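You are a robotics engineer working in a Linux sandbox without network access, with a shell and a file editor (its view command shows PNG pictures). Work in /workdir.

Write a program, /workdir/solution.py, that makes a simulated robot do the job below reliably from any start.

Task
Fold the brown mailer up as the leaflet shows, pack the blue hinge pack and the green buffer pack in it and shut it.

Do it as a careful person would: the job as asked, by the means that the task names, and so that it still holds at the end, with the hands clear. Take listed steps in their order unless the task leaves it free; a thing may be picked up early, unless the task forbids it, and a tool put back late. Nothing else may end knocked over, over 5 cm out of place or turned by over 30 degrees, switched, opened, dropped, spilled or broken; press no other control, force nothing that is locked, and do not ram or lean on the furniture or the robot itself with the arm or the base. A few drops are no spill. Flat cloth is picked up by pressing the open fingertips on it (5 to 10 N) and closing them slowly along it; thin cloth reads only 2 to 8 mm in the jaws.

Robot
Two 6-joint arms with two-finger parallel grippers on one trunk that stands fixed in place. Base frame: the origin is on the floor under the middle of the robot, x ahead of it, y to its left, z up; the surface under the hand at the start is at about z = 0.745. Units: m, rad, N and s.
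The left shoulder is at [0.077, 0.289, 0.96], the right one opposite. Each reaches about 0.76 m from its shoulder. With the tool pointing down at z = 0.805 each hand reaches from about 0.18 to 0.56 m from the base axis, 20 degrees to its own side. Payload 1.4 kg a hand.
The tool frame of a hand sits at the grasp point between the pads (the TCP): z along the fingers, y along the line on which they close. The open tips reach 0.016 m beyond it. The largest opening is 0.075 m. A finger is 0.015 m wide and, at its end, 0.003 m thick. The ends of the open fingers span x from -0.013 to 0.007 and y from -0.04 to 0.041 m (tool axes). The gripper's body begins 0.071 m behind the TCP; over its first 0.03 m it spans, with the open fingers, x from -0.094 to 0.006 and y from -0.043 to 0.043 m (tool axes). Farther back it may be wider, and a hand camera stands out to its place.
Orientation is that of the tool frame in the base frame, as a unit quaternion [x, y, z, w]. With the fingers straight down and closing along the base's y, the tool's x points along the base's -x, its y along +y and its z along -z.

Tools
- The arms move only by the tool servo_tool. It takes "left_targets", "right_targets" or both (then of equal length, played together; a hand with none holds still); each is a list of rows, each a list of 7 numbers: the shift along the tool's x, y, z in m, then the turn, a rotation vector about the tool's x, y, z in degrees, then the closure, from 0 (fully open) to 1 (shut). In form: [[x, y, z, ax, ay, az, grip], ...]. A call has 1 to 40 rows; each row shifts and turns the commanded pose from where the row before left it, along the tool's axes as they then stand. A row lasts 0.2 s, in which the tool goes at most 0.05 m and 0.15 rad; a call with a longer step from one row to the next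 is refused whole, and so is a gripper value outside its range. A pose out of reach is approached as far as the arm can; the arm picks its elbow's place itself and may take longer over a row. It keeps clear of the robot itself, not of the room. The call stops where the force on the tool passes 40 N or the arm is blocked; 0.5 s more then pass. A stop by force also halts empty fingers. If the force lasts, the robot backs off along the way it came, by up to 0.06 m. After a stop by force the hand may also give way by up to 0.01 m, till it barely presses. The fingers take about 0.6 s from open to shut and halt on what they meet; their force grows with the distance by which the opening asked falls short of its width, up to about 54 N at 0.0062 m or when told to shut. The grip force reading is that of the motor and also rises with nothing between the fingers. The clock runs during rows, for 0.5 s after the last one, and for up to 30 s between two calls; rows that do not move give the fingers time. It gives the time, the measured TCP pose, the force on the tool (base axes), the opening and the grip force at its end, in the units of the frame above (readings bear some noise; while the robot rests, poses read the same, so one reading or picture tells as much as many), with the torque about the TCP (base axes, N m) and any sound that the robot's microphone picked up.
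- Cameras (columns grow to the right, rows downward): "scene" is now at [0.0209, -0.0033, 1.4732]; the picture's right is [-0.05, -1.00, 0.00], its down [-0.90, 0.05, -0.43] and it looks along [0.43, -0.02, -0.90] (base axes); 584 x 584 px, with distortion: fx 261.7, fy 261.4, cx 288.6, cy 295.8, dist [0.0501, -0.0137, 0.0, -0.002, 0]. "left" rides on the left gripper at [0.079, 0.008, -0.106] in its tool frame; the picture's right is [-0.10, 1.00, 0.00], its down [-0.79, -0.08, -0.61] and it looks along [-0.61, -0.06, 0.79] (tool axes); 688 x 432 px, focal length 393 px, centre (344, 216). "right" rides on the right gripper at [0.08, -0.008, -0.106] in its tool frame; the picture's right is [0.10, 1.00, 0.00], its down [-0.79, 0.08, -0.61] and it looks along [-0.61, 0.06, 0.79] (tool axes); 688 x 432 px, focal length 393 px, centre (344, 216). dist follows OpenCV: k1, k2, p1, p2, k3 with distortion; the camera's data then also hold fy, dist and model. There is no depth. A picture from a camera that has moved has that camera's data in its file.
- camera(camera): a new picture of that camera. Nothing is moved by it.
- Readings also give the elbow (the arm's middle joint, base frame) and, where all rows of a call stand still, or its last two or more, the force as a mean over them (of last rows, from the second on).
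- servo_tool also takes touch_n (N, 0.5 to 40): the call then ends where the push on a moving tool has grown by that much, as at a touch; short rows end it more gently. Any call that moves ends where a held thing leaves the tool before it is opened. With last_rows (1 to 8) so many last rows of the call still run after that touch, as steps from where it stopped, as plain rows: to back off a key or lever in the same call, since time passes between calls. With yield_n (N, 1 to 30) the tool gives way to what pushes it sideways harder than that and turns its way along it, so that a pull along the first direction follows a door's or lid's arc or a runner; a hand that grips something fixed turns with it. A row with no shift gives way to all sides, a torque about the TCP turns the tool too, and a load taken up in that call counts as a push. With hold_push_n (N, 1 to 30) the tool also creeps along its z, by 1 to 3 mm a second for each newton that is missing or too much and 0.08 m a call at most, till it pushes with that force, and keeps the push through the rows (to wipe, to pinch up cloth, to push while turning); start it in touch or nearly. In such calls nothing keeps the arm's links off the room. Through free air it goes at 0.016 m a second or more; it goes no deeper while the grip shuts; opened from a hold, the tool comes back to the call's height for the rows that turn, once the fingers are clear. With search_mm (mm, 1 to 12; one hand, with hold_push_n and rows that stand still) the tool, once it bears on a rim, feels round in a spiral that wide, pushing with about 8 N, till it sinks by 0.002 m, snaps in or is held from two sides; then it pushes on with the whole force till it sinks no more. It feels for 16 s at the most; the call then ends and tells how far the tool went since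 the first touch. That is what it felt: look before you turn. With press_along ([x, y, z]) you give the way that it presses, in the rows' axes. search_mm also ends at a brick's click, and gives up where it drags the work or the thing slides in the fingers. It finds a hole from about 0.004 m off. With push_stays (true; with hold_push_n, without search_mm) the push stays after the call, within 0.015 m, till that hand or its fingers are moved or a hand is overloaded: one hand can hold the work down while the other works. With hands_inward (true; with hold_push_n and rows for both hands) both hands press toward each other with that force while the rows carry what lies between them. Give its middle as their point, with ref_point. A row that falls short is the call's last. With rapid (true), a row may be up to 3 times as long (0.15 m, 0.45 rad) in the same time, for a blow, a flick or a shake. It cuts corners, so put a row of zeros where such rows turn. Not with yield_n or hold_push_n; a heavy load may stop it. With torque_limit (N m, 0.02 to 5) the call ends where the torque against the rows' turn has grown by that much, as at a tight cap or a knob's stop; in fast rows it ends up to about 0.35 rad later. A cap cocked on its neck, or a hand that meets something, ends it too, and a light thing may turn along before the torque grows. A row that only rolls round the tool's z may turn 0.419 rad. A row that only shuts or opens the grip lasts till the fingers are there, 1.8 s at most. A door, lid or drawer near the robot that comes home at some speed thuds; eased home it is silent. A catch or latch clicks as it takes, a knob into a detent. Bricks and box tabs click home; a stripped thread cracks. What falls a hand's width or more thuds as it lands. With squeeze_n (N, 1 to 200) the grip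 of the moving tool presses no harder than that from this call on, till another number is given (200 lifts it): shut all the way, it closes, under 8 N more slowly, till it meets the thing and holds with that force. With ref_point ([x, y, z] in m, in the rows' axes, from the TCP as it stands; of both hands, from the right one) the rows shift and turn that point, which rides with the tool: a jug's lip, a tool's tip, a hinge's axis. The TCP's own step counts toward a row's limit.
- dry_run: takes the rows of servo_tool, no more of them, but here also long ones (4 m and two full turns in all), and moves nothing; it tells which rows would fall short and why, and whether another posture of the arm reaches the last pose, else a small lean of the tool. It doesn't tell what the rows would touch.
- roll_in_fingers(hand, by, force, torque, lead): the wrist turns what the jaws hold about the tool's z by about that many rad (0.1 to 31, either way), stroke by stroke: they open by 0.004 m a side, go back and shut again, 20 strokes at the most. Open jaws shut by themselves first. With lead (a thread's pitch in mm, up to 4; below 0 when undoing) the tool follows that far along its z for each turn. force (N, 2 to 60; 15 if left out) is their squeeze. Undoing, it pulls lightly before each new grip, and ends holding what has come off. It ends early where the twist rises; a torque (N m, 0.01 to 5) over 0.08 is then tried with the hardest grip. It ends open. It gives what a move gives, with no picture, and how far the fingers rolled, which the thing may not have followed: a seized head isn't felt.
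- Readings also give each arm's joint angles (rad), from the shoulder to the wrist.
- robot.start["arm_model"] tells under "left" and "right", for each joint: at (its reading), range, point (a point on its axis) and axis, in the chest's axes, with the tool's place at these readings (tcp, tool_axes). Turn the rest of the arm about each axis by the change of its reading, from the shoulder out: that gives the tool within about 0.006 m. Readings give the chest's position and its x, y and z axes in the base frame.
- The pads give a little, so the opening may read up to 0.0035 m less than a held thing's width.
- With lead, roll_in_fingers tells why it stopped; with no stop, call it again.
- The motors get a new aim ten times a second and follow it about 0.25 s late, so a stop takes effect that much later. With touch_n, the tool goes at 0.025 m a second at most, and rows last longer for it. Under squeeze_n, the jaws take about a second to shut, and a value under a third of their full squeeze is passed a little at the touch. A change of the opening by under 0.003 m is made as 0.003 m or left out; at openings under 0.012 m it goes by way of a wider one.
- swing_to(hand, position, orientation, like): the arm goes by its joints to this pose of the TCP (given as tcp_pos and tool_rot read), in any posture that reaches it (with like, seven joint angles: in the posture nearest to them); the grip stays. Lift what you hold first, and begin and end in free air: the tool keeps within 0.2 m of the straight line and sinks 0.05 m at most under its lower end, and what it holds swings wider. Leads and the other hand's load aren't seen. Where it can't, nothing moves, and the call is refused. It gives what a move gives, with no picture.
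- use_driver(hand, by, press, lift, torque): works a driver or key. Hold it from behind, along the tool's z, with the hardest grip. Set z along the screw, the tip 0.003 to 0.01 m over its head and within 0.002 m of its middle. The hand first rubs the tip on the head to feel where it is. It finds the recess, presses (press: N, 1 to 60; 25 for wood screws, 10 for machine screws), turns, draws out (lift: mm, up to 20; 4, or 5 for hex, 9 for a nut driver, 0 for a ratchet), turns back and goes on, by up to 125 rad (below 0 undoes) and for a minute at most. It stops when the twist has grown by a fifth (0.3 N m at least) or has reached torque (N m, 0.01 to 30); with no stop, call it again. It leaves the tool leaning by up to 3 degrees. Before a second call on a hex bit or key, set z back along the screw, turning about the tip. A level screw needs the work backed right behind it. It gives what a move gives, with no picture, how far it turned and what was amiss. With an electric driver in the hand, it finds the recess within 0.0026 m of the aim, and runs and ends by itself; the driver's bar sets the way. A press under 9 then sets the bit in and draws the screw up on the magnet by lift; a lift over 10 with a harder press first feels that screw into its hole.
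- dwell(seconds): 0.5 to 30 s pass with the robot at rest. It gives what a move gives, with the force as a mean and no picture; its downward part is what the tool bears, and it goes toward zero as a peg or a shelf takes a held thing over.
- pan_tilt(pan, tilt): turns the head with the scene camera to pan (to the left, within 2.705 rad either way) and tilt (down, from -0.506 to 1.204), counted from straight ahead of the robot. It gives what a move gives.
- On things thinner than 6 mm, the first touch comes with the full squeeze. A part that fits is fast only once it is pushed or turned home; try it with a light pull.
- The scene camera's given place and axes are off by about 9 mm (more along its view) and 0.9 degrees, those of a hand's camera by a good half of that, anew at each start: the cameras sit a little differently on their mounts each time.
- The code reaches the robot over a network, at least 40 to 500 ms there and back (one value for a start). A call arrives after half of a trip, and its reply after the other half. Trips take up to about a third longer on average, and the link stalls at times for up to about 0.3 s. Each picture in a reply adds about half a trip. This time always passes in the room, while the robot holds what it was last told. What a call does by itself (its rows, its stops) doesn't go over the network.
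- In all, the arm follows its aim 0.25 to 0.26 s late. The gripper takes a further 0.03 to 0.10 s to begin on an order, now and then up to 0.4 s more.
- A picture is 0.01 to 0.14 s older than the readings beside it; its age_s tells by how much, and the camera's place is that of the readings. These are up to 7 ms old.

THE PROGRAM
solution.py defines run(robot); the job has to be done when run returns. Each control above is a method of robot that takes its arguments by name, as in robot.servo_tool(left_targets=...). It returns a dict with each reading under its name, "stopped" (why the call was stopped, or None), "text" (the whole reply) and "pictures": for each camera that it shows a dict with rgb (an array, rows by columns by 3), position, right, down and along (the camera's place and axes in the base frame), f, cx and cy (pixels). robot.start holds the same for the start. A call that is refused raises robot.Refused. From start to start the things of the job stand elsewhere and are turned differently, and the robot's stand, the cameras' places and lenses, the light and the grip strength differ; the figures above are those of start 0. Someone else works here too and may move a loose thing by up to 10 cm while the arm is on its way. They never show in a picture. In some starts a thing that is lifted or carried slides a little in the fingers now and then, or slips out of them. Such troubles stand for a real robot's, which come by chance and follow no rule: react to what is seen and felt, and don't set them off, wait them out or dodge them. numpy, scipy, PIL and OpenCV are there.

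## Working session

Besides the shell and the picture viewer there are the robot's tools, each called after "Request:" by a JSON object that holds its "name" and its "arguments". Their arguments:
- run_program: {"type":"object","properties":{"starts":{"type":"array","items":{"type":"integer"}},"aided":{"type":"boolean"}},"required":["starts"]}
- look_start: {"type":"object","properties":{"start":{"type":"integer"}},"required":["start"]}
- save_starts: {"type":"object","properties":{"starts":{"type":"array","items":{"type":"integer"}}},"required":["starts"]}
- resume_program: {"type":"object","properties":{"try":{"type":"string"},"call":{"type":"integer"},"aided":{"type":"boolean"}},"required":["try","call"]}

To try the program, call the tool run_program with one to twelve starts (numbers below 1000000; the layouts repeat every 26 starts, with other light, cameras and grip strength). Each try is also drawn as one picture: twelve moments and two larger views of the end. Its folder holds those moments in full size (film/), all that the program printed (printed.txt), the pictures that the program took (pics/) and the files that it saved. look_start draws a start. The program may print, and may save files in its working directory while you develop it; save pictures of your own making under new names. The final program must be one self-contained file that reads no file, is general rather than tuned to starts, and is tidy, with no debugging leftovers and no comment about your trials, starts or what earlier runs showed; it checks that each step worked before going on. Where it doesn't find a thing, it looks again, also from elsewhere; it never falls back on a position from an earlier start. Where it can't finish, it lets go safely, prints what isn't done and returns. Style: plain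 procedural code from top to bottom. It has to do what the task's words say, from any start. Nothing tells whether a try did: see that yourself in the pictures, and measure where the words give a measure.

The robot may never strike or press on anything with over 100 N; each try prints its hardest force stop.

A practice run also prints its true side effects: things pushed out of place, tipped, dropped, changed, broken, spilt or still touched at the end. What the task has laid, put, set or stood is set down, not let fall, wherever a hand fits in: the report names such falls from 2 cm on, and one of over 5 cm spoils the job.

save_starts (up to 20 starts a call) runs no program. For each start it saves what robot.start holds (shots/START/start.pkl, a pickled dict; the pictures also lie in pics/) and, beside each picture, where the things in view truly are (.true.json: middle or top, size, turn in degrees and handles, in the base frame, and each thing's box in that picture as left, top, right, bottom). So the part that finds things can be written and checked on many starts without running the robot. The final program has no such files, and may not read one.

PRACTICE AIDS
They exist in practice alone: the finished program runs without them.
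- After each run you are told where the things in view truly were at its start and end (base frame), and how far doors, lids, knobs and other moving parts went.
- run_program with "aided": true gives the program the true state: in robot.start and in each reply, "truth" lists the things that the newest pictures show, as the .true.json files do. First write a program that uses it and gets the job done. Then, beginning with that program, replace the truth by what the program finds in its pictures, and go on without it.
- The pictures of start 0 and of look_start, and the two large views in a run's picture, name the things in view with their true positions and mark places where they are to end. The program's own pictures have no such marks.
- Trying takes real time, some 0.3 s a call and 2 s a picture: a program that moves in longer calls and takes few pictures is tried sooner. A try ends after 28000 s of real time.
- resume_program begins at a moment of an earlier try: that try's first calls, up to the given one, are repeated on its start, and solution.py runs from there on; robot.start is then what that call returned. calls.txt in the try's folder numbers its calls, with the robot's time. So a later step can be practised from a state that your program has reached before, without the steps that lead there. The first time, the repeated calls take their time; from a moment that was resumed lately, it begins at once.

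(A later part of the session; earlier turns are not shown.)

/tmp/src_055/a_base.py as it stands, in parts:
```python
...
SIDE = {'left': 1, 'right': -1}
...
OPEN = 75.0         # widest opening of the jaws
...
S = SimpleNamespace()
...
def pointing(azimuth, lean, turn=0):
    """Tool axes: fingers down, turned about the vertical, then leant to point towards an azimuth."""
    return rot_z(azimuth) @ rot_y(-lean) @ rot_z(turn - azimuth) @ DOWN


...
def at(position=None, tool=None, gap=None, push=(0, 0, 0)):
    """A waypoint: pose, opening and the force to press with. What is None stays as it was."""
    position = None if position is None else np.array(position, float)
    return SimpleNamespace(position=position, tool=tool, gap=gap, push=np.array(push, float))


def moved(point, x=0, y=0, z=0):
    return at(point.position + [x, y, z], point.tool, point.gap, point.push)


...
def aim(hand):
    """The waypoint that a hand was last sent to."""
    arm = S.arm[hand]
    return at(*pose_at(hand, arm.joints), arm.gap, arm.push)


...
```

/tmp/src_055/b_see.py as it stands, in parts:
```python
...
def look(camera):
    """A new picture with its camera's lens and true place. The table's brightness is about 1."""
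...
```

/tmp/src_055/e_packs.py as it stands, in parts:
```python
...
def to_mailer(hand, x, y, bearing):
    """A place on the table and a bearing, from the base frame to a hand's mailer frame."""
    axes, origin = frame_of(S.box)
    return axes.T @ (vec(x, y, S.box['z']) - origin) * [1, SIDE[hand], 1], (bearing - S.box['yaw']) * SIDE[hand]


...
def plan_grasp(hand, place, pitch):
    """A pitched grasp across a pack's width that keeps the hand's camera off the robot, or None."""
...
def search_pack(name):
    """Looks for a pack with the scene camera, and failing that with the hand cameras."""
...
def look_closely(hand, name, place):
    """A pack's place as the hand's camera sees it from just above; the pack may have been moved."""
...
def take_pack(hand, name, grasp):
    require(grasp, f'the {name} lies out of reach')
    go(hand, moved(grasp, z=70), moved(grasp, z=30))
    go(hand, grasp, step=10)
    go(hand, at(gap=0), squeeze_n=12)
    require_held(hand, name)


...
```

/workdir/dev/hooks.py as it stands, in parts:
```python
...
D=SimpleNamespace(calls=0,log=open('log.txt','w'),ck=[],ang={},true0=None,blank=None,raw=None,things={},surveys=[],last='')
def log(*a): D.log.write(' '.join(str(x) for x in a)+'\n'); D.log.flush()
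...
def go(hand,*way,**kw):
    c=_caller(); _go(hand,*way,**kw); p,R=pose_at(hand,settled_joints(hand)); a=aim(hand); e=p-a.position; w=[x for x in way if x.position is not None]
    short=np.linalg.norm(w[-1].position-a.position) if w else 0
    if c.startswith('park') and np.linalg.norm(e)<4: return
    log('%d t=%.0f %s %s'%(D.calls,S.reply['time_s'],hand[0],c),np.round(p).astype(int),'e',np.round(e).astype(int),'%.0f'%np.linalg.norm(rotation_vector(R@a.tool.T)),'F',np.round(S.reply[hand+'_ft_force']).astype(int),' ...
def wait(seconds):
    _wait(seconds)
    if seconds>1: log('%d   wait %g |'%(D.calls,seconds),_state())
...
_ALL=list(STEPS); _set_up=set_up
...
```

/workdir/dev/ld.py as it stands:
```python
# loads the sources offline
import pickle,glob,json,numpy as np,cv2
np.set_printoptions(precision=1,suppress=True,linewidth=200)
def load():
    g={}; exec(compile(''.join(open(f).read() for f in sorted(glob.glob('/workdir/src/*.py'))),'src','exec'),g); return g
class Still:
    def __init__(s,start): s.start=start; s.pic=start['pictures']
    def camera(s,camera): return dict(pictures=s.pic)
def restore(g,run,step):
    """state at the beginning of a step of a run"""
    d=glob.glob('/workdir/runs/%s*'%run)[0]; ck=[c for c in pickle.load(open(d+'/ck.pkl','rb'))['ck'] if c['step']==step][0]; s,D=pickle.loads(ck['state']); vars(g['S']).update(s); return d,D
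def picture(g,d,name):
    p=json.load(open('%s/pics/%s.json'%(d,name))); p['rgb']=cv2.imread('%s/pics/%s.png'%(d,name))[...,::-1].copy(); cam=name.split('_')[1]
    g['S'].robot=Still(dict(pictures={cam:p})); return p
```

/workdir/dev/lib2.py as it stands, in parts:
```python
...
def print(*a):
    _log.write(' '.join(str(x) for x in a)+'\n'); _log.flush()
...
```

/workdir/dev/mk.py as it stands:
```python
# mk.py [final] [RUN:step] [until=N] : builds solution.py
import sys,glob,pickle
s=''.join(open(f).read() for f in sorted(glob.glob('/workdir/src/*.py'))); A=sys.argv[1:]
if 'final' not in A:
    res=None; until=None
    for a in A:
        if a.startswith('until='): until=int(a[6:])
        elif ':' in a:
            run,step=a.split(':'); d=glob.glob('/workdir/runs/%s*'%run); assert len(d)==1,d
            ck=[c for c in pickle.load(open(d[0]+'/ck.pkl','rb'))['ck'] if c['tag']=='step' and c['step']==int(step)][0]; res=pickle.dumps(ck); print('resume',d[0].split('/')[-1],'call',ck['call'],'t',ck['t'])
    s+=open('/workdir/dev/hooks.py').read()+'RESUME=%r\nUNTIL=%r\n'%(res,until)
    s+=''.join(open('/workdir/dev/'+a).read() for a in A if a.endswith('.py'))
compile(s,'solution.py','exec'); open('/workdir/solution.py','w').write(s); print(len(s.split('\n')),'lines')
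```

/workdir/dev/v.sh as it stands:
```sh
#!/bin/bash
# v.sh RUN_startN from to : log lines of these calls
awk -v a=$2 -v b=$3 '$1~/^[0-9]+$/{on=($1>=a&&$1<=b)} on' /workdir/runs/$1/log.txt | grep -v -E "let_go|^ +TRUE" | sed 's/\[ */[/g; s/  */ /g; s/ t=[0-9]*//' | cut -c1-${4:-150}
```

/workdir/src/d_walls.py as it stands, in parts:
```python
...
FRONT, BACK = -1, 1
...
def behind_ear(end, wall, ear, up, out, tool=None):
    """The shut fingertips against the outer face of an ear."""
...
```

```bash
cd /workdir; dev/v.sh 059_start4 314 368 150 | grep -v park; echo; dev/v.sh 059_start8 329 356 150| grep -v park
```

```text
314 r pack:15 [-17 282 89] e [2 0 2] 0 F [-1 -1 -1] op 75 | box [2 -1 0] -0 
315 r look_closely:6 [-50 283 84] e [-1 2 -1] 1 F [-1 0 1] op 75 | box [2 -1 0] -0 
316 PACK green buffer pack right [398.9 -281. 180.2] true (array([398.7, -279.1, 752.7]), 0, 0)
317 r take_pack:2 [-19 282 36] e [0 0 -1] 0 F [1 1 2] op 75 | box [2 -1 0] -0 
318 r take_pack:3 [-22 283 7] e [-2 0 0] 1 F [0 0 1] op 75 | box [2 -1 0] -0 
319 r take_pack:4 [-22 282 7] e [-2 0 0] 1 F [-1 -1 1] op 49 | box [2 -1 0] -0 
 ! 320 stopped in row 6 (right hand): the held thing left the tool; the commanded pose is now the measured one []
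322 r pack:19 [4 39 102] e [0 1 -3] 0 F [-1 -2 0] op 0 | box [2 -1 0] -0 
322 FAILED the green buffer pack is not in the jaws
333 SURVEY pack:5 at 418 2 0.2 moved 1 0 q=0.69 miss=513 extra=0 F=88 B=89 Lid=1 
336 SURVEY search_pack:2 at 418 2 0.1 moved 0 0 q=0.68 miss=507 extra=0 F=88 B=89 Lid=1 
336 PACK green buffer pack scene [398.8 -279.1 -0.6] true (array([398.7, -280.1, 752.7]), 179, 0)
339 r look_closely:6 [-50 282 84] e [0 1 -1] 0 F [-1 1 1] op 75 | box [1 -1 0] 0 
340 PACK green buffer pack right [398.2 -283.2 178.9] true (array([398.7, -280.1, 752.7]), 179, 0)
341 r take_pack:2 [-21 284 37] e [-1 -1 0] 0 F [0 -1 1] op 75 | box [1 -1 0] 0 
342 r take_pack:3 [-23 284 5] e [-3 -1 -2] 0 F [-1 0 2] op 75 | box [1 -1 0] 0 
343 r take_pack:4 [-23 285 5] e [-3 0 -2] 0 F [-1 0 2] op 49 | box [1 -1 0] 0 
 ! 344 stopped in row 9 (right hand): the held thing left the tool; the commanded pose is now the measured one []
346 r pack:19 [4 36 102] e [0 -2 -3] 0 F [-1 -2 0] op 0 | box [1 -1 0] 0 
346 FAILED the green buffer pack is not in the jaws
357 SURVEY pack:5 at 418 1 0.2 moved -0 -1 q=0.70 miss=508 extra=0 F=88 B=89 Lid=1 
360 SURVEY search_pack:2 at 417 2 0.2 moved -0 0 q=0.76 miss=511 extra=0 F=88 B=89 Lid=1 
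360 PACK green buffer pack scene [398.2 -268.9 -8.2] true (array([397.5, -269.1, 752.7]), 170, 0)
363 r look_closely:6 [-52 265 84] e [-2 -1 -1] 0 F [0 -2 0] op 75 | box [2 -1 0] -0 
364 PACK green buffer pack right [397.2 -271.6 169.7] true (array([397.5, -269.1, 752.7]), 170, 0)
365 r take_pack:2 [-26 275 36] e [-5 2 -1] 0 F [0 1 1] op 75 | box [2 -1 0] -0 
366 r take_pack:3 [-25 274 5] e [-4 1 -2] 1 F [0 0 2] op 75 | box [2 -1 0] -0 
367 r take_pack:4 [-25 274 5] e [-4 1 -2] 1 F [0 0 1] op 49 | box [2 -1 0] -0 
368 r pack:19 [4 37 105] e [0 -1 0] 0 F [-1 -2 -1] op 49 | box [2 -1 0] -0 

329 PACK green buffer pack right [370.6 -309.4 -7.2] true (array([370.3, -307. , 752.5]), 173, 0)
330 r take_pack:2 [-44 312 36] e [0 1 -1] 0 F [0 1 1] op 75 | box [0 0 0] -0 
331 r take_pack:3 [-46 311 4] e [-1 1 -3] 1 F [1 0 1] op 75 | box [0 0 0] -0 
332 r take_pack:4 [-46 312 4] e [-1 1 -3] 0 F [-1 -1 0] op 49 | box [0 0 0] -0 
 ! 333 stopped in row 9 (right hand): the held thing left the tool; the commanded pose is now the measured one ['heard: thud']
335 r pack:19 [5 36 105] e [1 -2 0] 0 F [0 0 0] op 0 | box [0 0 0] -0 
335 FAILED the green buffer pack is not in the jaws
346 SURVEY pack:5 at 422 1 -1.4 moved -0 0 q=0.90 miss=554 extra=0 F=88 B=89 Lid=1 
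349 SURVEY search_pack:2 at 422 0 -1.2 moved 0 -0 q=0.90 miss=552 extra=1 F=88 B=89 Lid=1 
349 PACK green buffer pack scene [376.5 -279.2 -5.3] true (array([375. , -280.2, 752.5]), 174, 0)
352 r look_closely:6 [-71 280 85] e [-1 2 0] 0 F [1 -1 1] op 74 | box [0 0 0] -0 
353 PACK green buffer pack right [375.6 -281.9 173.4] true (array([375. , -280.2, 752.5]), 174, 0)
354 r take_pack:2 [-41 284 37] e [-1 1 0] 0 F [0 0 1] op 74 | box [0 0 0] -0 
355 r take_pack:3 [-43 283 5] e [-2 0 -2] 0 F [1 0 1] op 74 | box [0 0 0] -0 
356 r take_pack:4 [-43 283 4] e [-3 -1 -3] 0 F [-1 0 1] op 49 | box [0 0 0] -0 
```

```bash
cd /workdir; dev/v.sh 059_start13 54 100 130 | grep -v park; echo ...; dev/v.sh 059_start13 205 286 130 | grep -v -E "park|flick:(11|12)"
```

```text
54 r flick:12 [93 136 8] e [-2 2 -6] 1 F [2 0 4] op 75 | box [0 0 0] 0 
55 r flick:14 [86 134 -5] e [-9 29 -13] 6 F [0 -6 3] op 75 | box [0 1 0] 0 
57 r flick:16 [91 103 48] e [0 6 -2] 1 F [0 2 -1] op 75 SHORT 4 | box [0 1 0] 0 
59 r flick:20 [91 146 79] e [-3 1 -3] 1 F [1 1 -2] op 75 | box [0 1 0] 0 
60 r flick:11 [95 133 27] e [1 0 2] 0 F [-1 -1 0] op 75 | box [0 1 0] 0 
61 r flick:12 [95 136 11] e [0 2 -3] 0 F [2 0 4] op 75 | box [0 1 0] 0 
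62 r flick:14 [102 127 18] e [8 22 7] 4 F [1 -4 5] op 75 | box [0 1 0] 0 
64 r flick:16 [95 124 37] e [3 28 -16] 4 F [1 -4 0] op 75 SHORT 4 | box [0 1 0] 0 rbe=24
66 r flick:21 [91 77 62] e [1 -1 0] 0 F [0 1 -1] op 75 SHORT 5 | box [0 1 0] 0 rbe=7
67 wait 2 | box [0 1 0] 0 
68 r flick:23 [93 157 84] e [-2 2 -4] 1 F [2 1 -1] op 75 | box [0 1 0] 0 
69 l lift_off:3 [19 39 135] e [0 -1 2] 0 F [2 -1 -1] op 0 | box [0 0 0] 0 
71 r bend_up_back_ear:8 [109 134 25] e [1 -2 1] 0 F [0 0 -1] op 28 | box [0 0 0] 0 
72 r bend_up_back_ear:9 [110 135 25] e [2 -1 2] 0 F [-2 -1 1] op 0 | box [0 0 0] 0 
72 FAILED the back ear is not in the jaws
83 SURVEY raise_end_walls:3 at 443 112 -2.4 moved 0 0 q=0.92 miss=6 extra=0 rbe=34 
84 l bear_on:2 [21 29 14] e [1 -1 0] 0 F [0 0 1] op 0 | box [0 0 0] -0 
85 l bear_on:3 [20 30 3] e [0 0 0] 1 F [-2 1 16] op 0 | box [0 0 0] -0 
86 r flick:11 [96 132 22] e [1 -2 -3] 1 F [2 1 -2] op 75 | box [0 0 0] -0 
87 r flick:12 [95 135 10] e [1 1 -4] 1 F [3 1 5] op 75 | box [0 0 0] -0 
88 r flick:14 [98 126 11] e [4 21 1] 3 F [1 -4 4] op 75 | box [1 1 0] -0 
90 r flick:16 [103 109 52] e [11 12 0] 3 F [1 -2 0] op 75 SHORT 3 | box [1 1 0] -0 rbe=40
92 r flick:20 [95 145 84] e [0 0 1] 0 F [0 1 -1] op 75 | box [1 1 0] -0 rbe=26
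93 r flick:11 [96 133 25] e [1 -1 0] 1 F [0 0 1] op 75 | box [1 1 0] -0 
94 r flick:12 [93 135 9] e [-2 2 -5] 1 F [0 -1 4] op 75 | box [1 1 0] -0 
95 r flick:14 [95 130 10] e [1 25 1] 4 F [0 -5 5] op 75 | box [1 1 0] -0 
97 r flick:16 [90 100 42] e [-1 4 -9] 1 F [0 -1 0] op 75 SHORT 4 | box [1 1 0] -0 rbe=52
99 r flick:20 [91 149 77] e [-3 4 -6] 1 F [0 0 0] op 75 | box [1 1 0] -0 rbe=26
100 r flick:11 [95 133 25] e [1 -1 0] 1 F [0 0 -1] op 75 | box [1 1 0] -0 
...
206 r flick:20 [95 145 83] e [0 0 0] 1 F [0 0 -1] op 75 | box [-1 -1 0] -0 rbe=33
209 r flick:14 [90 129 8] e [-5 24 -2] 6 F [-2 -4 5] op 75 | box [-1 -1 0] -0 
211 r flick:16 [91 97 45] e [-4 3 -7] 2 F [-1 -1 -2] op 75 | box [-1 -1 0] -0 rbe=58
213 r flick:20 [94 147 83] e [-1 2 0] 1 F [-1 0 -2] op 75 | box [-1 -1 0] -0 rbe=33
216 r flick:14 [90 128 8] e [-5 23 -2] 5 F [-1 -5 4] op 75 | box [-1 -1 0] -0 
218 r flick:16 [89 95 47] e [-6 1 -5] 2 F [-1 -1 -2] op 75 | box [-1 -1 0] -0 rbe=60
220 r flick:20 [94 144 81] e [-1 -1 -2] 1 F [1 0 -1] op 75 | box [-1 -1 0] -0 rbe=33
221 r flick:21 [94 73 63] e [-1 -2 -1] 0 F [-2 -2 0] op 75 | box [-1 -1 0] -0 
222 wait 2 | box [-1 -1 0] -0 
223 r flick:23 [94 154 88] e [-1 -1 1] 1 F [2 0 0] op 75 | box [-1 -1 0] -0 
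224 l lift_off:3 [20 38 133] e [0 -1 1] 1 F [0 0 -1] op 0 | box [-1 -1 0] -0 
228 SURVEY raise_end_walls:6 at 318 117 -2.0 moved 0 -1 q=0.64 miss=529 extra=8 rbe=32 
229 r raise_back_wall:3 [110 135 23] e [-1 -2 1] 1 F [-1 -1 1] op 28 | box [-1 0 0] -0 
230 r raise_back_wall:4 [110 134 23] e [-2 -3 1] 0 F [-2 -2 0] op 2 | box [-1 3 3] -0 rbe=31
232 r raise_back_wall:8 [129 135 43] e [-8 -7 8] 4 F [0 0 4] op 2 | box [91 5 7] 4 TILT 5 B=140 F=5 rbe=-15
233 wait 28 | box [-11 5 5] 4 TILT 4 B=142
234 r raise_back_wall:14 [84 138 53] e [4 -2 6] 1 F [-1 0 0] op 2 | box [15 7 11] -4 TILT 7 B=66 F=1 rbe=14
235 l raise_front_wall:4 [-135 -29 132] e [0 1 -4] 1 F [0 1 1] op 75 | box [2 3 11] -1 TILT 7 lO=2
236 l raise_front_wall:6 [-135 -28 36] e [-1 2 -2] 1 F [-1 0 0] op 75 | box [2 3 11] -1 TILT 7 
237 l raise_front_wall:7 [-89 -30 32] e [1 0 -2] 0 F [-1 1 1] op 75 | box [2 3 11] -1 TILT 7 
238 l raise_front_wall:8 [-82 -32 39] e [7 -2 4] 2 F [0 0 3] op 2 | box [4 1 12] -1 TILT 7 F=37
239 r raise_front_wall:13 [69 141 49] e [0 0 0] 1 F [3 0 -2] op 2 | box [4 2 10] -1 TILT 8 B=83
240 r raise_front_wall:15 [68 142 49] e [-1 0 -1] 1 F [0 0 -2] op 22 | box [4 2 10] -1 TILT 8 rbe=6
241 r raise_front_wall:16 [57 204 88] e [-1 -1 1] 1 F [0 1 0] op 22 | box [4 2 10] -1 TILT 8 B=79 rbe=4
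243 l raise_front_wall:22 [-69 -33 35] e [11 3 2] 3 F [-1 0 1] op 2 | box [-7 6 5] 5 TILT 3 B=77 F=99
244 l raise_front_wall:24 [-81 -28 29] e [1 2 2] 1 F [0 -1 0] op 2 | box [1 4 4] -1 F=56
245 l raise_front_wall:25 [-82 -30 28] e [1 0 2] 0 F [0 0 0] op 22 | box [1 4 0] -1 F=51 lO=0
246 l raise_front_wall:26 [-128 -32 104] e [2 -2 1] 0 F [1 0 -1] op 22 | box [1 4 0] -1 F=49
249 SURVEY raise_end_walls:11 at 410 124 -1.2 moved 2 4 q=0.93 miss=0 extra=1 F=48 B=75 Lid=1 rbe=8 
== STEP 2 crease_front_wall call 249
252 SURVEY crease_front_wall:8 at 410 124 -1.2 moved 0 0 q=0.94 miss=1 extra=1 F=48 B=75 Lid=1 rbe=8 
253 r bear_on:2 [-3 204 14] e [-3 -1 0] 1 F [0 1 1] op 0 | box [-1 0 0] -0 
254 r bear_on:3 [-6 210 -4] e [-6 5 -7] 2 F [0 0 21] op 0 | box [-1 0 1] -0 
255 l crease_front_wall:10 [-131 -41 43] e [-1 -1 -2] 0 F [0 0 1] op 0 | box [-1 0 1] -0 
256 l crease_front_wall:11 [-38 -42 33] e [-11 -2 0] 2 F [-8 1 6] op 0 | box [-1 0 0] -0 F=137 lfe=-2 rfe=-2
257 wait 10 | box [-1 0 0] -0 lfe=-5 rfe=-5
258 l crease_front_wall:13 [-98 -41 121] e [2 -1 1] 1 F [0 0 0] op 0 | box [-1 0 1] -0 F=82 lfe=-1 rfe=-1
260 r lift_off:3 [-8 220 127] e [-1 0 2] 0 F [1 1 -2] op 0 | box [-1 0 0] -0 
264 SURVEY crease_front_wall:16 at 411 124 -1.2 moved 1 0 q=0.93 miss=0 extra=0 F=79 B=76 Lid=1 rbe=8 
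== STEP 3 fold_ears left call 264
267 SURVEY fold_ears:1 at 411 124 -1.2 moved 0 -0 q=0.91 miss=1 extra=0 F=79 B=76 Lid=1 rbe=8 
268 r bear_on:2 [-3 39 14] e [-3 -3 0] 1 F [2 1 1] op 54 | box [-1 0 0] -0 
269 r bear_on:3 [-6 43 2] e [-6 1 -1] 1 F [0 0 16] op 54 | box [-1 0 0] -0 
270 l push_in_ear:3 [-92 160 15] e [2 3 1] 1 F [2 5 2] op 0 | box [0 -1 0] -0 lfe=3
271 l push_in_ear:5 [-33 78 32] e [4 2 1] 1 F [2 2 -1] op 0 | box [0 -1 0] -0 F=79 lfe=125
272 wait 3 | box [0 -1 0] -0 
273 l push_in_ear:8 [-33 176 73] e [0 -2 1] 0 F [0 0 -1] op 0 | box [0 -1 0] -0 lfe=71
274 l push_in_ear:9 [-31 196 133] e [2 -2 1] 0 F [2 0 -1] op 0 | box [0 -1 0] -0 
275 l push_in_ear:3 [91 153 10] e [-3 -3 -3] 1 F [0 0 0] op 0 | box [0 -1 0] -0 
276 l push_in_ear:5 [40 78 32] e [2 2 -1] 1 F [-2 0 1] op 0 | box [0 -1 0] -0 B=65 F=72 lbe=18
277 wait 3 | box [0 -1 0] -0 
278 l push_in_ear:8 [35 176 73] e [0 -3 -1] 0 F [-2 -1 1] op 0 | box [0 -1 0] -0 lbe=20
279 l push_in_ear:9 [35 196 135] e [0 -2 1] 0 F [-1 -1 0] op 0 | box [0 -1 0] -0 
281 r lift_off:3 [-7 52 132] e [0 -1 1] 1 F [-1 0 -1] op 54 | box [0 -1 0] -0 
285 SURVEY fold_ears:8 at 411 123 -1.2 moved 0 -1 q=0.88 miss=1 extra=12 F=79 B=66 Lid=1 lfe=70 lbe=18 rbe=8 
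285 FAILED the left back ear has not stayed in
```

```bash
cd /workdir; grep ADJUST runs/059_start13/log.txt runs/059_start14/log.txt | cut -c1-420; cat > dev/x1.py <<'E'

def push_in_ear(hand, end, wall):
    if end==FRONT: return
    start = behind_ear(end, wall, -20, 18, 56)
    go(hand, moved(start, y=70, z=90), moved(start, y=35, z=10), start); look(hand)
    for pose in ((0, 18, 50), (20, 18, 47), (40, 20, 45), (60, 22, 45), (80, 23, 45), (100, 23, 45)):
        go(hand, behind_ear(end, wall, *pose), step=12); look(hand)
    raise KeyboardInterrupt
E
python3 dev/mk.py 059_start13:3 x1.py
```

```text
runs/059_start13/log.txt:ADJUST 20 misfit 1.20 {'x': np.float64(443.0), 'y': np.float64(112.1), 'z': np.float64(744.3), 'yaw': np.float64(-2.4)} (array([425., 125., 746.]), 0.0, 0) ('left', array([ 1.8, -0.6,  0.1, -5.4, -0.7, -1.2,  0.1, -0.3, -0.2, -0.8,  0.1, -0. ,  4.5,  2. , -3.7, -0.2, -0.2, -0.2])) ('right', array([-2.4,  1.2, -1.1,  1.6,  1.7,  4. ,  0.1, -0.2, -0.3, -0.6,  0.4,  0.1,  0.6,  1. , -1.5,  0.2, 
runs/059_start14/log.txt:ADJUST 20 misfit 1.06 {'x': np.float64(368.3), 'y': np.float64(121.0), 'z': np.float64(744.6), 'yaw': np.float64(-0.9)} (array([375., 125., 746.]), 0.0, 0) ('left', array([ 0.8, -0.5,  0.6,  0.7,  0.2,  2.1,  0.3,  0.1,  0.1, -0.4, -0.1,  0. ,  7.7, -1.7, -4.6,  0.5, -0. ,  0.1])) ('right', array([-1.5,  1. , -0.7,  4.6, -0.4, -0.3, -0.5, -0.4, -0.3, -0.7,  0.2, -0. , -2.4,  1.6,  4. ,  0. , 
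resume 059_start13 call 264 t 586.5
1569 lines
```

Request:
{"name": "resume_program", "arguments": {"try": "059_start13", "call": 264, "aided": true}}

```text
start 13: the program did not end by itself; ended at 615 s after 19 calls; force stops 0; side effects: spares mailer is still touched; spares mailer left back ear is still touched; picture: runs/060_start13/film.png
truly, at the start (base frame, m): brown mailer middle [0.425, 0.125, 0.746], turned -90.0 degrees; blue hinge pack middle [0.457, 0.447, 0.755], turned -93.0 degrees; brown mailer inside top [0.429, 0.125, 0.748], turned -90.0 degrees; green buffer pack middle [0.494, -0.211, 0.754], turned -84.0 degrees; brown mailer left inner wall middle [0.425, 0.342, 0.746], turned to 0.0 degrees (shut 90.0, open 0.0); brown mailer left front ear middle [0.326, 0.26, 0.746], turned to -0.0 degrees (shut 90.0, open 0.0); brown mailer left wall top middle [0.425, 0.305, 0.746], turned to 0.0 degrees (shut 90.0, open 0.0); brown mailer right inner wall middle [0.425, -0.092, 0.746], turned to 0.0 degrees (shut 90.0, open 0.0); brown mailer left outer wall middle [0.425, 0.267, 0.746], turned to 0.0 degrees (shut 90.0, open 0.0); brown mailer right wall top middle [0.425, -0.055, 0.746], turned to 0.0 degrees (shut 90.0, open 0.0); brown mailer right front ear middle [0.326, -0.01, 0.746], turned to -0.0 degrees (shut 90.0, open 0.0)
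truly, at the end (base frame, m): brown mailer middle [0.391, 0.135, 0.746], turned -89.0 degrees; blue hinge pack middle [0.457, 0.447, 0.755], turned -93.0 degrees; brown mailer inside top [0.395, 0.135, 0.748], turned -89.0 degrees; brown mailer left back ear middle [0.435, 0.236, 0.785], turned to 98.2 degrees (shut 90.0, open 0.0); brown mailer left outer wall middle [0.389, 0.277, 0.746], turned to -0.0 degrees (shut 90.0, open 0.0); brown mailer left wall top middle [0.388, 0.314, 0.747], turned to 0.4 degrees (shut 90.0, open 0.0); brown mailer front wall middle [0.32, 0.133, 0.78], turned to 81.9 degrees (shut 90.0, open 0.0); brown mailer back wall middle [0.466, 0.136, 0.78], turned to 76.6 degrees (shut 90.0, open 0.0); brown mailer right outer wall middle [0.394, -0.008, 0.747], turned to 0.0 degrees (shut 90.0, open 0.0); brown mailer left front ear middle [0.317, 0.268, 0.779], turned to -0.8 degrees (shut 90.0, open 0.0); brown mailer right back ear middle [0.467, 0.001, 0.779], turned to 3.6 degrees (shut 90.0, open 0.0); brown mailer left lid wing middle [0.487, 0.259, 0.877], turned to 0.2 degrees (shut 90.0, open 0.0); brown mailer right front ear middle [0.323, -0.002, 0.779], turned to -0.8 degrees (shut 90.0, open 0.0); brown mailer left inner wall middle [0.387, 0.351, 0.747], turned to 0.2 degrees (shut 90.0, open 0.0); brown mailer right wall top middle [0.395, -0.045, 0.747], turned to -0.2 degrees (shut 90.0, open 0.0); brown mailer lid middle [0.489, 0.137, 0.876], turned to -0.4 degrees (shut 90.0, open 0.0)
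truly, parts that move: brown mailer left inner wall turns from 90 (shut) to 0 (open) degrees: 0 at the start, 0 to 0.2 on the way, 0.2 at the end; brown mailer left front ear turns from 90 (shut) to 0 (open) degrees: -0 at the start, -5.3 to 1.3 on the way, -0.8 at the end; brown mailer left wall top turns from 90 (shut) to 0 (open) degrees: 0 at the start, 0 to 0.4 on the way, 0.4 at the end; brown mailer right inner wall turns from 90 (shut) to 0 (open) degrees: 0 at the start, 0 to 0.2 on the way, 0.2 at the end; brown mailer left outer wall turns from 90 (shut) to 0 (open) degrees: 0 at the start, 0 to 1.8 on the way, -0 at the end; brown mailer right wall top turns from 90 (shut) to 0 (open) degrees: 0 at the start, -0.2 to 0 on the way, -0.2 at the end; brown mailer right front ear turns from 90 (shut) to 0 (open) degrees: -0 at the start, -5.3 to 0.4 on the way, -0.8 at the end; brown mailer left back ear turns from 90 (shut) to 0 (open) degrees: 0 at the start, -0.8 to 98.2 on the way, 98.2 at the end
Traceback (most recent call last):
  File "solution.py", line 1553, in run
    try: _run(Proxy(robot)); log('== END t=%.0f'%S.reply['time_s'],_state(True))
         ~~~~^^^^^^^^^^^^^^
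  File "solution.py", line 1464, in run
    trouble = attempt(*step)
  File "solution.py", line 1541, in attempt
    D.step=[i for i,s in enumerate(_ALL) if s[1:]==(step,*a)][0]; log('== STEP',D.step,step.__name__,*a,'call',D.calls,'t=%.0f'%S.reply['time_s']); checkpoint('step'); r=_attempt(step,*a)
                                                                                                                                                                          ~~~~~~~~^^^^^^^^^
  File "solution.py", line 1451, in attempt
    return step(*arguments)
  File "solution.py", line 977, in fold_ears
    push_in_ear(hand, BACK, S.box['back'])
    ~~~~~~~~~~~^^^^^^^^^^^^^^^^^^^^^^^^^^^
  File "solution.py", line 1568, in push_in_ear
    raise KeyboardInterrupt
KeyboardInterrupt
```

```bash
cd /workdir; dev/v.sh 060_start13 264 300 130 | head -14; python3 - <<'E'
import cv2,glob,numpy as np
a=[cv2.resize(cv2.imread(f),None,fx=.7,fy=.7) for f in sorted(glob.glob('/workdir/runs/060_start13/pics/*left.png'))[-7:-1]]
cv2.imwrite('/tmp/m.png',np.vstack([np.hstack(a[:3]),np.hstack(a[3:])]))
E
```

```text
266 r park:5 [-109 527 190] e [0 1 4] 0 F [1 0 0] op 75 | box [-1 0 0] -0 B=76 F=82 rbe=4
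267 SURVEY fold_ears:1 at 411 124 -1.2 moved 0 -0 q=0.91 miss=1 extra=0 F=79 B=76 Lid=1 rbe=8 
268 r bear_on:2 [-3 39 14] e [-3 -3 0] 1 F [-1 0 1] op 54 | box [-1 0 0] -0 
269 r bear_on:3 [-6 43 1] e [-6 1 -2] 1 F [2 0 16] op 54 | box [-1 0 0] -0 
270 l push_in_ear:3 [91 153 9] e [-3 -3 -5] 1 F [-3 -1 0] op 0 | box [-1 0 0] -0 
272 l push_in_ear:5 [88 157 24] e [13 2 6] 4 F [-4 -2 2] op 0 | box [-1 0 0] -0 lbe=25
274 l push_in_ear:5 [59 149 17] e [0 -1 -5] 0 F [1 0 -1] op 0 | box [-1 0 0] -0 lbe=23
276 l push_in_ear:5 [54 145 25] e [7 2 -2] 2 F [5 3 -3] op 0 | box [-1 0 0] -0 lbe=32
278 l push_in_ear:5 [42 135 29] e [5 4 -3] 2 F [4 2 -2] op 0 | box [-1 0 0] -0 lbe=52
280 l push_in_ear:5 [34 120 33] e [4 3 -1] 1 F [2 2 -1] op 0 | box [-1 0 0] -0 lbe=76
282 l push_in_ear:5 [31 104 34] e [2 2 -1] 1 F [0 2 0] op 0 | box [-1 0 0] -0 lbe=98
Traceback (most recent call last):
 File "solution.py", line 1553, in run
 try: _run(Proxy(robot)); log('== END%.0f'%S.reply['time_s'],_state(True))
```

View /tmp/m.png

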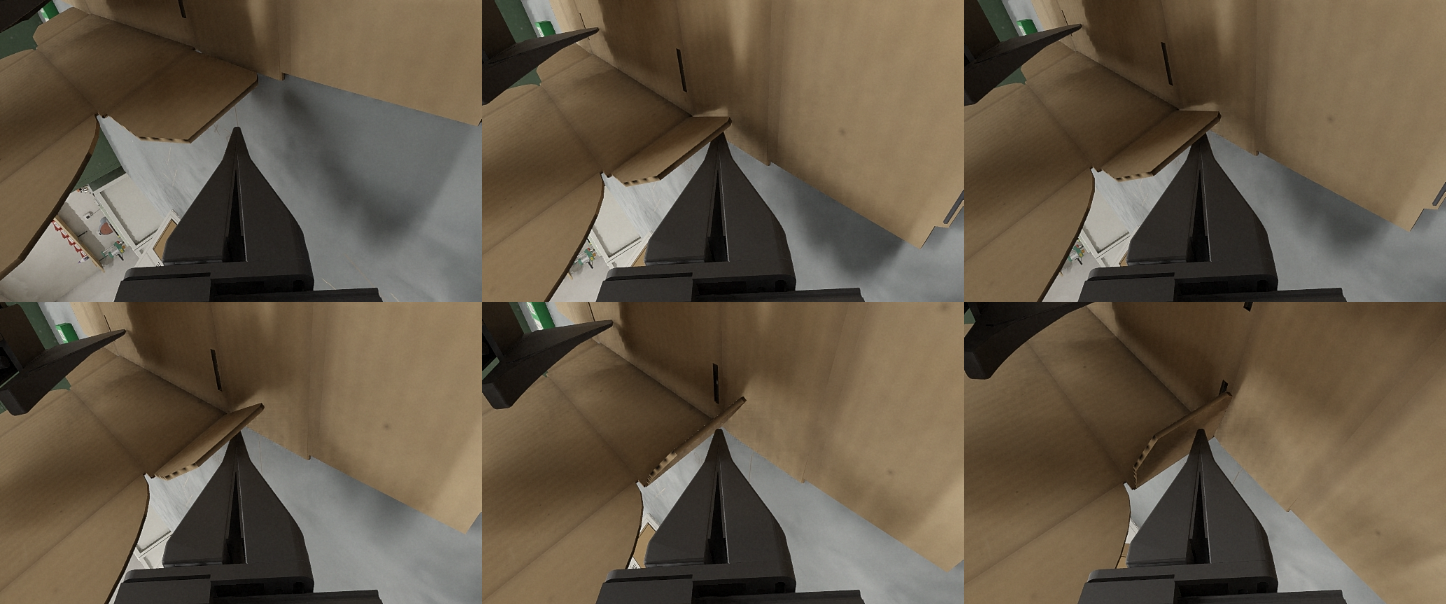

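```bash
cd /workdir; cat > /tmp/c.py <<'E'
import sys,re; sys.path.insert(0,'/workdir/dev')
from ld import *
g=load(); S=g['S']; restore(g,'059_start13',3); h='left'; q=S.arm[h].joints
print(np.degrees(S.arm[h].limits).T)
be=g['behind_ear']; st=be(1,76,-20,18,56)
for w in [g['moved'](st,y=70,z=90),g['moved'](st,y=35,z=10),st]+[be(1,76,*p) for p in ((0, 18, 50), (20, 18, 47), (40, 20, 45), (60, 22, 45), (80, 23, 45), (100, 23, 45),(135,23,45))]:
    q=g['joints_for'](h,w.position,w.tool,q); p,R=g['pose_at'](h,q); J=g['forward'](h,q)[2]; J[3:]*=150
    print(w.position,np.degrees(q),'miss %.1f'%np.linalg.norm(p-w.position),'sv %.0f'%np.linalg.svd(J)[1][-1], 'camz %.0f'%(g['BULK']@R.T+p)[:,2].min())
E
python3 /tmp/c.py; tail -22 runs/060_start13/calls.txt | cut -c1-200 | head -12
```

```text
[[-146.3  -86.3    3.7  -86.3    3.7 -116.3]
 [ 171.3  116.3  173.3   86.3  176.3  116.3]]
[ 93.5 226.1 103.3] [-23.2  65.3  44.2  86.3  44.4 -21.1] miss 0.8 sv 26 camz 126
[ 93.5 191.1  23.3] [-18.9  79.8  35.7  86.3  43.9 -22.5] miss 0.3 sv 19 camz 44
[ 93.5 156.1  13.3] [-15.   82.2  34.   86.3  42.9 -20.4] miss 0.0 sv 17 camz 32
[ 75.2 155.   17.9] [-15.4  74.6  48.8  79.9  43.  -21.3] miss 0.0 sv 28 camz 37
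[ 59.4 150.7  21.8] [-15.3  69.   59.4  74.9  43.  -21.3] miss 0.0 sv 34 camz 41
[ 46.6 142.4  27.1] [-14.7  64.4  67.5  70.7  42.8 -20.4] miss 0.0 sv 39 camz 46
[ 36.2 131.4  31.7] [-14.7  57.2  81.1  58.6  41.6 -10.4] miss 0.0 sv 43 camz 48
[ 29.8 117.2  34.3] [-14.6  48.4  98.9  37.6  40.8  10. ] miss 0.0 sv 46 camz 44
[ 28.3 101.6  34.7] [-13.5  42.  113.8  15.9  42.2  32. ] miss 0.0 sv 48 camz 39
[38.1 76.4 32.3] [ -9.5  40.6 119.7   2.   45.1  47.1] miss 0.0 sv 49 camz 34
262 585.4 s servo_tool
263 586.5 s servo_tool
264 586.8 s camera
265 588.1 s servo_tool
266 589.2 s servo_tool
267 589.5 s camera
268 596.6 s servo_tool
269 598.9 s servo_tool
270 603.2 s servo_tool
271 603.5 s camera
272 605.2 s servo_tool
273 605.5 s camera
```

```bash
cd /workdir; dev/v.sh 059_start3 150 262 150 | grep -v -E "park|flick|bear_on|lift_off|wait"
```

```text
151 SURVEY survey_side:3 at 410 35 -0.6 moved 0 -0 q=0.85 miss=0 extra=3 F=79 B=73 Lid=1 lfe=70 lbe=72 rfe=70 rbe=71 rO=-1 rT=0 rI=1 
163 r lift_strip:4 [-17 205 27] e [-3 0 -1] 0 F [1 -1 1] op 60 | box [0 0 0] 0 
164 r lift_strip:5 [-18 206 24] e [-4 1 -4] 1 F [0 -2 0] op 2 | box [0 0 0] 0 rO=6 rT=23
165 r lift_strip:9 [-16 128 103] e [-2 8 -7] 3 F [0 -2 -2] op 2 | box [1 -1 0] 0 F=74 rI=4 rO=72 rT=16 rbe=83 rfe=83
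167 r lift_strip:11 [-17 184 72] e [-3 -2 -6] 1 F [1 4 -4] op 2 | box [0 -2 0] 0 rI=2 rO=41 rT=10 rbe=73 rfe=71
168 r lift_strip:12 [-17 186 72] e [-3 0 -6] 1 F [2 0 0] op 30 | box [0 -2 0] 0 rI=5 rO=38 rT=16
169 r lift_strip:13 [-14 271 88] e [0 1 -2] 0 F [0 1 0] op 0 | box [0 -2 0] 0 
170 r stand_up_strip:2 [-14 205 44] e [0 1 0] 0 F [0 0 0] op 0 | box [0 -2 0] 0 
171 r stand_up_strip:4 [-13 89 69] e [1 -2 6] 1 F [-1 -2 0] op 59 | box [0 -2 0] 0 rI=18 rO=94 rT=43 rbe=104 rfe=104
174 l clamp_ears:2 [-1 92 98] e [-1 0 -2] 0 F [-1 -1 0] op 74 | box [2 2 0] 0 rbe=102 rfe=102
175 l clamp_ears:3 [-1 92 73] e [-1 0 0] 1 F [1 2 8] op 73 | box [2 2 0] 0 rT=41
176 l clamp_ears:4 [-5 98 56] e [-5 6 -12] 5 F [1 2 24] op 24 | box [2 2 1] 0 F=92 lbe=67 lfe=67 rO=90 rT=46 rbe=90 rfe=90
177 r crease_strip:1 [-7 86 55] e [7 -3 13] 2 F [-3 -3 7] op 48 | box [2 2 0] 0 rI=37 rT=66
 ! 179 stopped in row 1 (right hand): the held thing left the tool; the commanded pose is now the measured one []
181 l unclamp_ears:2 [0 201 169] e [0 1 -1] 3 F [-1 0 0] op 24 | box [3 3 0] 0 B=87 F=84 lfe=63 rI=37 rT=74
 ! 183 stopped in row 12 (right hand): the held thing left the tool; the commanded pose is now the measured one []
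185 r roll_in_strip:3 [-7 95 23] e [7 -8 9] 2 F [-2 1 6] op 8 | box [3 10 3] 0 B=85 rI=112 rT=68
186 r roll_in_strip:7 [-7 95 23] e [7 -8 9] 2 F [-1 1 6] op 8 | box [3 10 3] 0 
188 r roll_in_strip:9 [-13 106 28] e [1 2 0] 1 F [1 0 -2] op 8 | box [-6 -3 4] 0 
189 r roll_in_strip:10 [-14 107 28] e [0 2 0] 0 F [1 0 -2] op 9 | box [-7 -4 5] 0 
 ! 190 ['heard: click, click']
190 r roll_in_strip:11 [-20 112 15] e [-6 7 0] 2 F [-3 -2 24] op 9 | box [-8 -5 1] 0 rI=100 rT=81
192 r roll_in_strip:13 [-16 109 15] e [4 -2 2] 0 F [0 1 -2] op 9 | box [-8 -6 1] 0 
193 r roll_in_strip:17 [-14 109 17] e [6 -3 5] 1 F [0 1 -1] op 24 | box [-8 -6 0] 0 
198 SURVEY survey_side:3 at 403 28 0.0 moved -7 -7 q=0.94 miss=3 extra=6 F=88 B=87 Lid=1 lfe=70 lbe=72 
199 r fold_side_wall:27 [-1 104 82] e [-1 1 -3] 1 F [-1 -1 0] op 0 | box [-1 1 0] -0 
200 r fold_side_wall:28 [-4 105 70] e [-4 2 -2] 1 F [0 -1 23] op 0 | box [-1 1 0] -0 rI=92 rT=89
202 r fold_side_wall:30 [1 103 132] e [1 0 2] 0 F [0 0 -1] op 0 | box [-1 1 0] -0 
205 SURVEY survey_side:3 at 403 28 0.1 moved 0 0 q=0.94 miss=0 extra=2 F=88 B=88 Lid=1 lfe=70 lbe=72 
== STEP 6 fold_side_wall second call 205
208 SURVEY survey_side:3 at 403 28 0.3 moved 0 -0 q=0.96 miss=5 extra=0 F=88 B=88 Lid=1 lfe=70 lbe=72 lO=1 lT=1 lI=1 
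209 r grip_side_wall:2 [-17 108 44] e [-3 3 -1] 1 F [0 -2 1] op 30 | box [-1 1 0] -1 
210 r grip_side_wall:3 [-17 108 43] e [-3 3 -2] 1 F [0 0 0] op 9 | box [-2 -4 1] 0 
211 r grip_side_wall:4 [-19 108 42] e [-5 4 -3] 1 F [2 -1 16] op 9 | box [-2 -4 0] 0 
212 l overbend_ear:4 [-49 145 43] e [-4 0 0] 1 F [0 1 1] op 0 | box [-2 -4 0] 0 
213 l overbend_ear:5 [-42 67 44] e [4 3 2] 1 F [2 0 0] op 0 | box [-2 -4 0] 0 
215 l overbend_ear:7 [-23 149 113] e [2 2 0] 1 F [-1 1 -1] op 0 | box [-2 -4 0] 0 
216 l overbend_ear:4 [42 147 41] e [-3 2 -2] 0 F [0 0 1] op 0 | box [-2 -4 0] 0 
217 l overbend_ear:5 [41 70 36] e [-5 6 -6] 1 F [-2 1 0] op 0 | box [-2 -4 0] 0 lbe=151
219 l overbend_ear:7 [27 148 116] e [2 2 3] 1 F [0 0 0] op 0 | box [-2 -4 0] 0 lbe=90
229 l lift_strip:4 [-15 205 29] e [-1 0 0] 0 F [1 2 -2] op 60 | box [-1 -4 0] -1 
230 l lift_strip:5 [-15 205 29] e [-1 0 1] 0 F [2 -1 0] op 2 | box [-1 -4 1] -1 lI=8 lO=8 lT=19
231 l lift_strip:9 [-13 127 110] e [1 7 -1] 2 F [-2 3 -1] op 2 | box [0 -3 3] -1 lI=5 lO=70 lT=16
233 l lift_strip:11 [-16 185 76] e [-2 0 -3] 0 F [0 -3 -1] op 2 | box [-1 -2 3] -1 lI=3 lO=37 lT=11
234 l lift_strip:12 [-17 186 75] e [-3 0 -3] 1 F [0 0 0] op 30 | box [-1 -2 1] -1 
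235 l lift_strip:13 [-13 272 90] e [1 2 0] 0 F [-1 -1 1] op 0 | box [-1 -2 1] -1 
236 l stand_up_strip:2 [-15 204 45] e [-1 0 1] 0 F [0 1 -1] op 0 | box [-1 -2 1] -1 
237 l stand_up_strip:4 [-10 94 68] e [4 3 5] 1 F [-2 2 2] op 59 | box [-1 -2 1] -1 lI=14 lO=90 lT=51
238 l crease_strip:1 [-5 87 50] e [9 -2 8] 2 F [-1 0 3] op 48 | box [-1 -2 0] -1 lT=95
240 l roll_in_strip:3 [-4 96 25] e [10 -7 11] 4 F [-2 5 5] op 21 | box [-1 -2 1] -1 lI=72 lT=92
241 l roll_in_strip:7 [-4 97 25] e [10 -6 11] 4 F [-2 5 6] op 21 | box [-1 -2 1] -1 
243 l roll_in_strip:9 [-4 97 32] e [10 -8 4] 3 F [1 1 -2] op 17 | box [-1 -2 4] -1 lI=92 lT=78
244 l roll_in_strip:10 [-4 97 33] e [10 -7 5] 3 F [2 -1 -3] op 17 | box [-1 -2 4] -1 
245 l roll_in_strip:11 [-14 102 18] e [0 -2 2] 1 F [-1 1 24] op 17 | box [-2 -2 0] 0 
247 l roll_in_strip:13 [-6 99 24] e [8 -2 6] 2 F [0 2 0] op 16 | box [-2 -2 1] 0 lI=96 lT=75
248 l roll_in_strip:16 [-11 102 26] e [3 -2 2] 1 F [1 -1 -2] op 16 | box [-2 -2 1] 0 lI=105 lT=70
249 l roll_in_strip:7 [-10 103 26] e [4 -2 2] 1 F [2 -3 0] op 9 | box [-2 -2 0] 0 lI=111
251 l roll_in_strip:9 [-10 103 27] e [4 -2 -1] 1 F [1 -2 -2] op 9 | box [-2 -2 1] 0 
252 l roll_in_strip:10 [-9 103 28] e [5 -2 0] 1 F [2 -1 -1] op 9 | box [-2 -2 1] 0 
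 ! 253 ['heard: click, click']
253 l roll_in_strip:11 [-17 106 17] e [-3 1 2] 1 F [-2 -1 24] op 9 | box [-2 -2 0] 0 lI=99 lT=81
255 l roll_in_strip:13 [-9 103 20] e [7 -2 4] 1 F [-1 0 0] op 9 | box [-2 -2 0] 0 
256 l roll_in_strip:17 [-9 103 20] e [6 -2 4] 1 F [0 0 0] op 24 | box [-2 -2 1] 0 
259 r free_side_wall:1 [-16 106 43] e [2 -1 2] 0 F [0 2 -2] op 9 | box [-2 -2 1] 0 
260 r free_side_wall:2 [-16 107 43] e [3 0 2] 0 F [0 1 0] op 30 | box [-2 -2 0] 0 
```

```bash
cd /workdir; cat > dev/x2.py <<'E'

def pack(name, y):
    place = search_pack(name); hand='right'
    place = look_closely(hand, name, place)
    if plan_grasp(hand, place, 28) is None:
        take_pack(hand, name, plan_grasp(hand, place, 0))
        place = (400, SIDE[hand] * np.clip(abs(place[1]), 280, 380), 0)
        go(hand, at(to_mailer(hand, *place)[0] + [0, 0, 7], pointing(0, 0)), step=12)
        go(hand, at(gap=OPEN), squeeze_n=200)
        go(hand, moved(aim(hand), z=80))
        place = look_closely(hand, name, place)
    take_pack(hand, name, plan_grasp(hand, place, 28)); look(hand); log(D.things[name], S.reply[hand+'_finger_force'])
    for z in (10,10,20,30,30):
        go(hand, moved(aim(hand), z=z)); look(hand); log(D.things[name], S.reply[hand+'_finger_force'])
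    for k in range(3):
        wait(2); log(D.things[name])
    raise KeyboardInterrupt
_ALL[9]=(_ALL[9][0],pack,*_ALL[9][2:])
E
python3 dev/mk.py 059_start4:9 x2.py
```

```text
resume 059_start4 call 298 t 707.6
1579 lines
```

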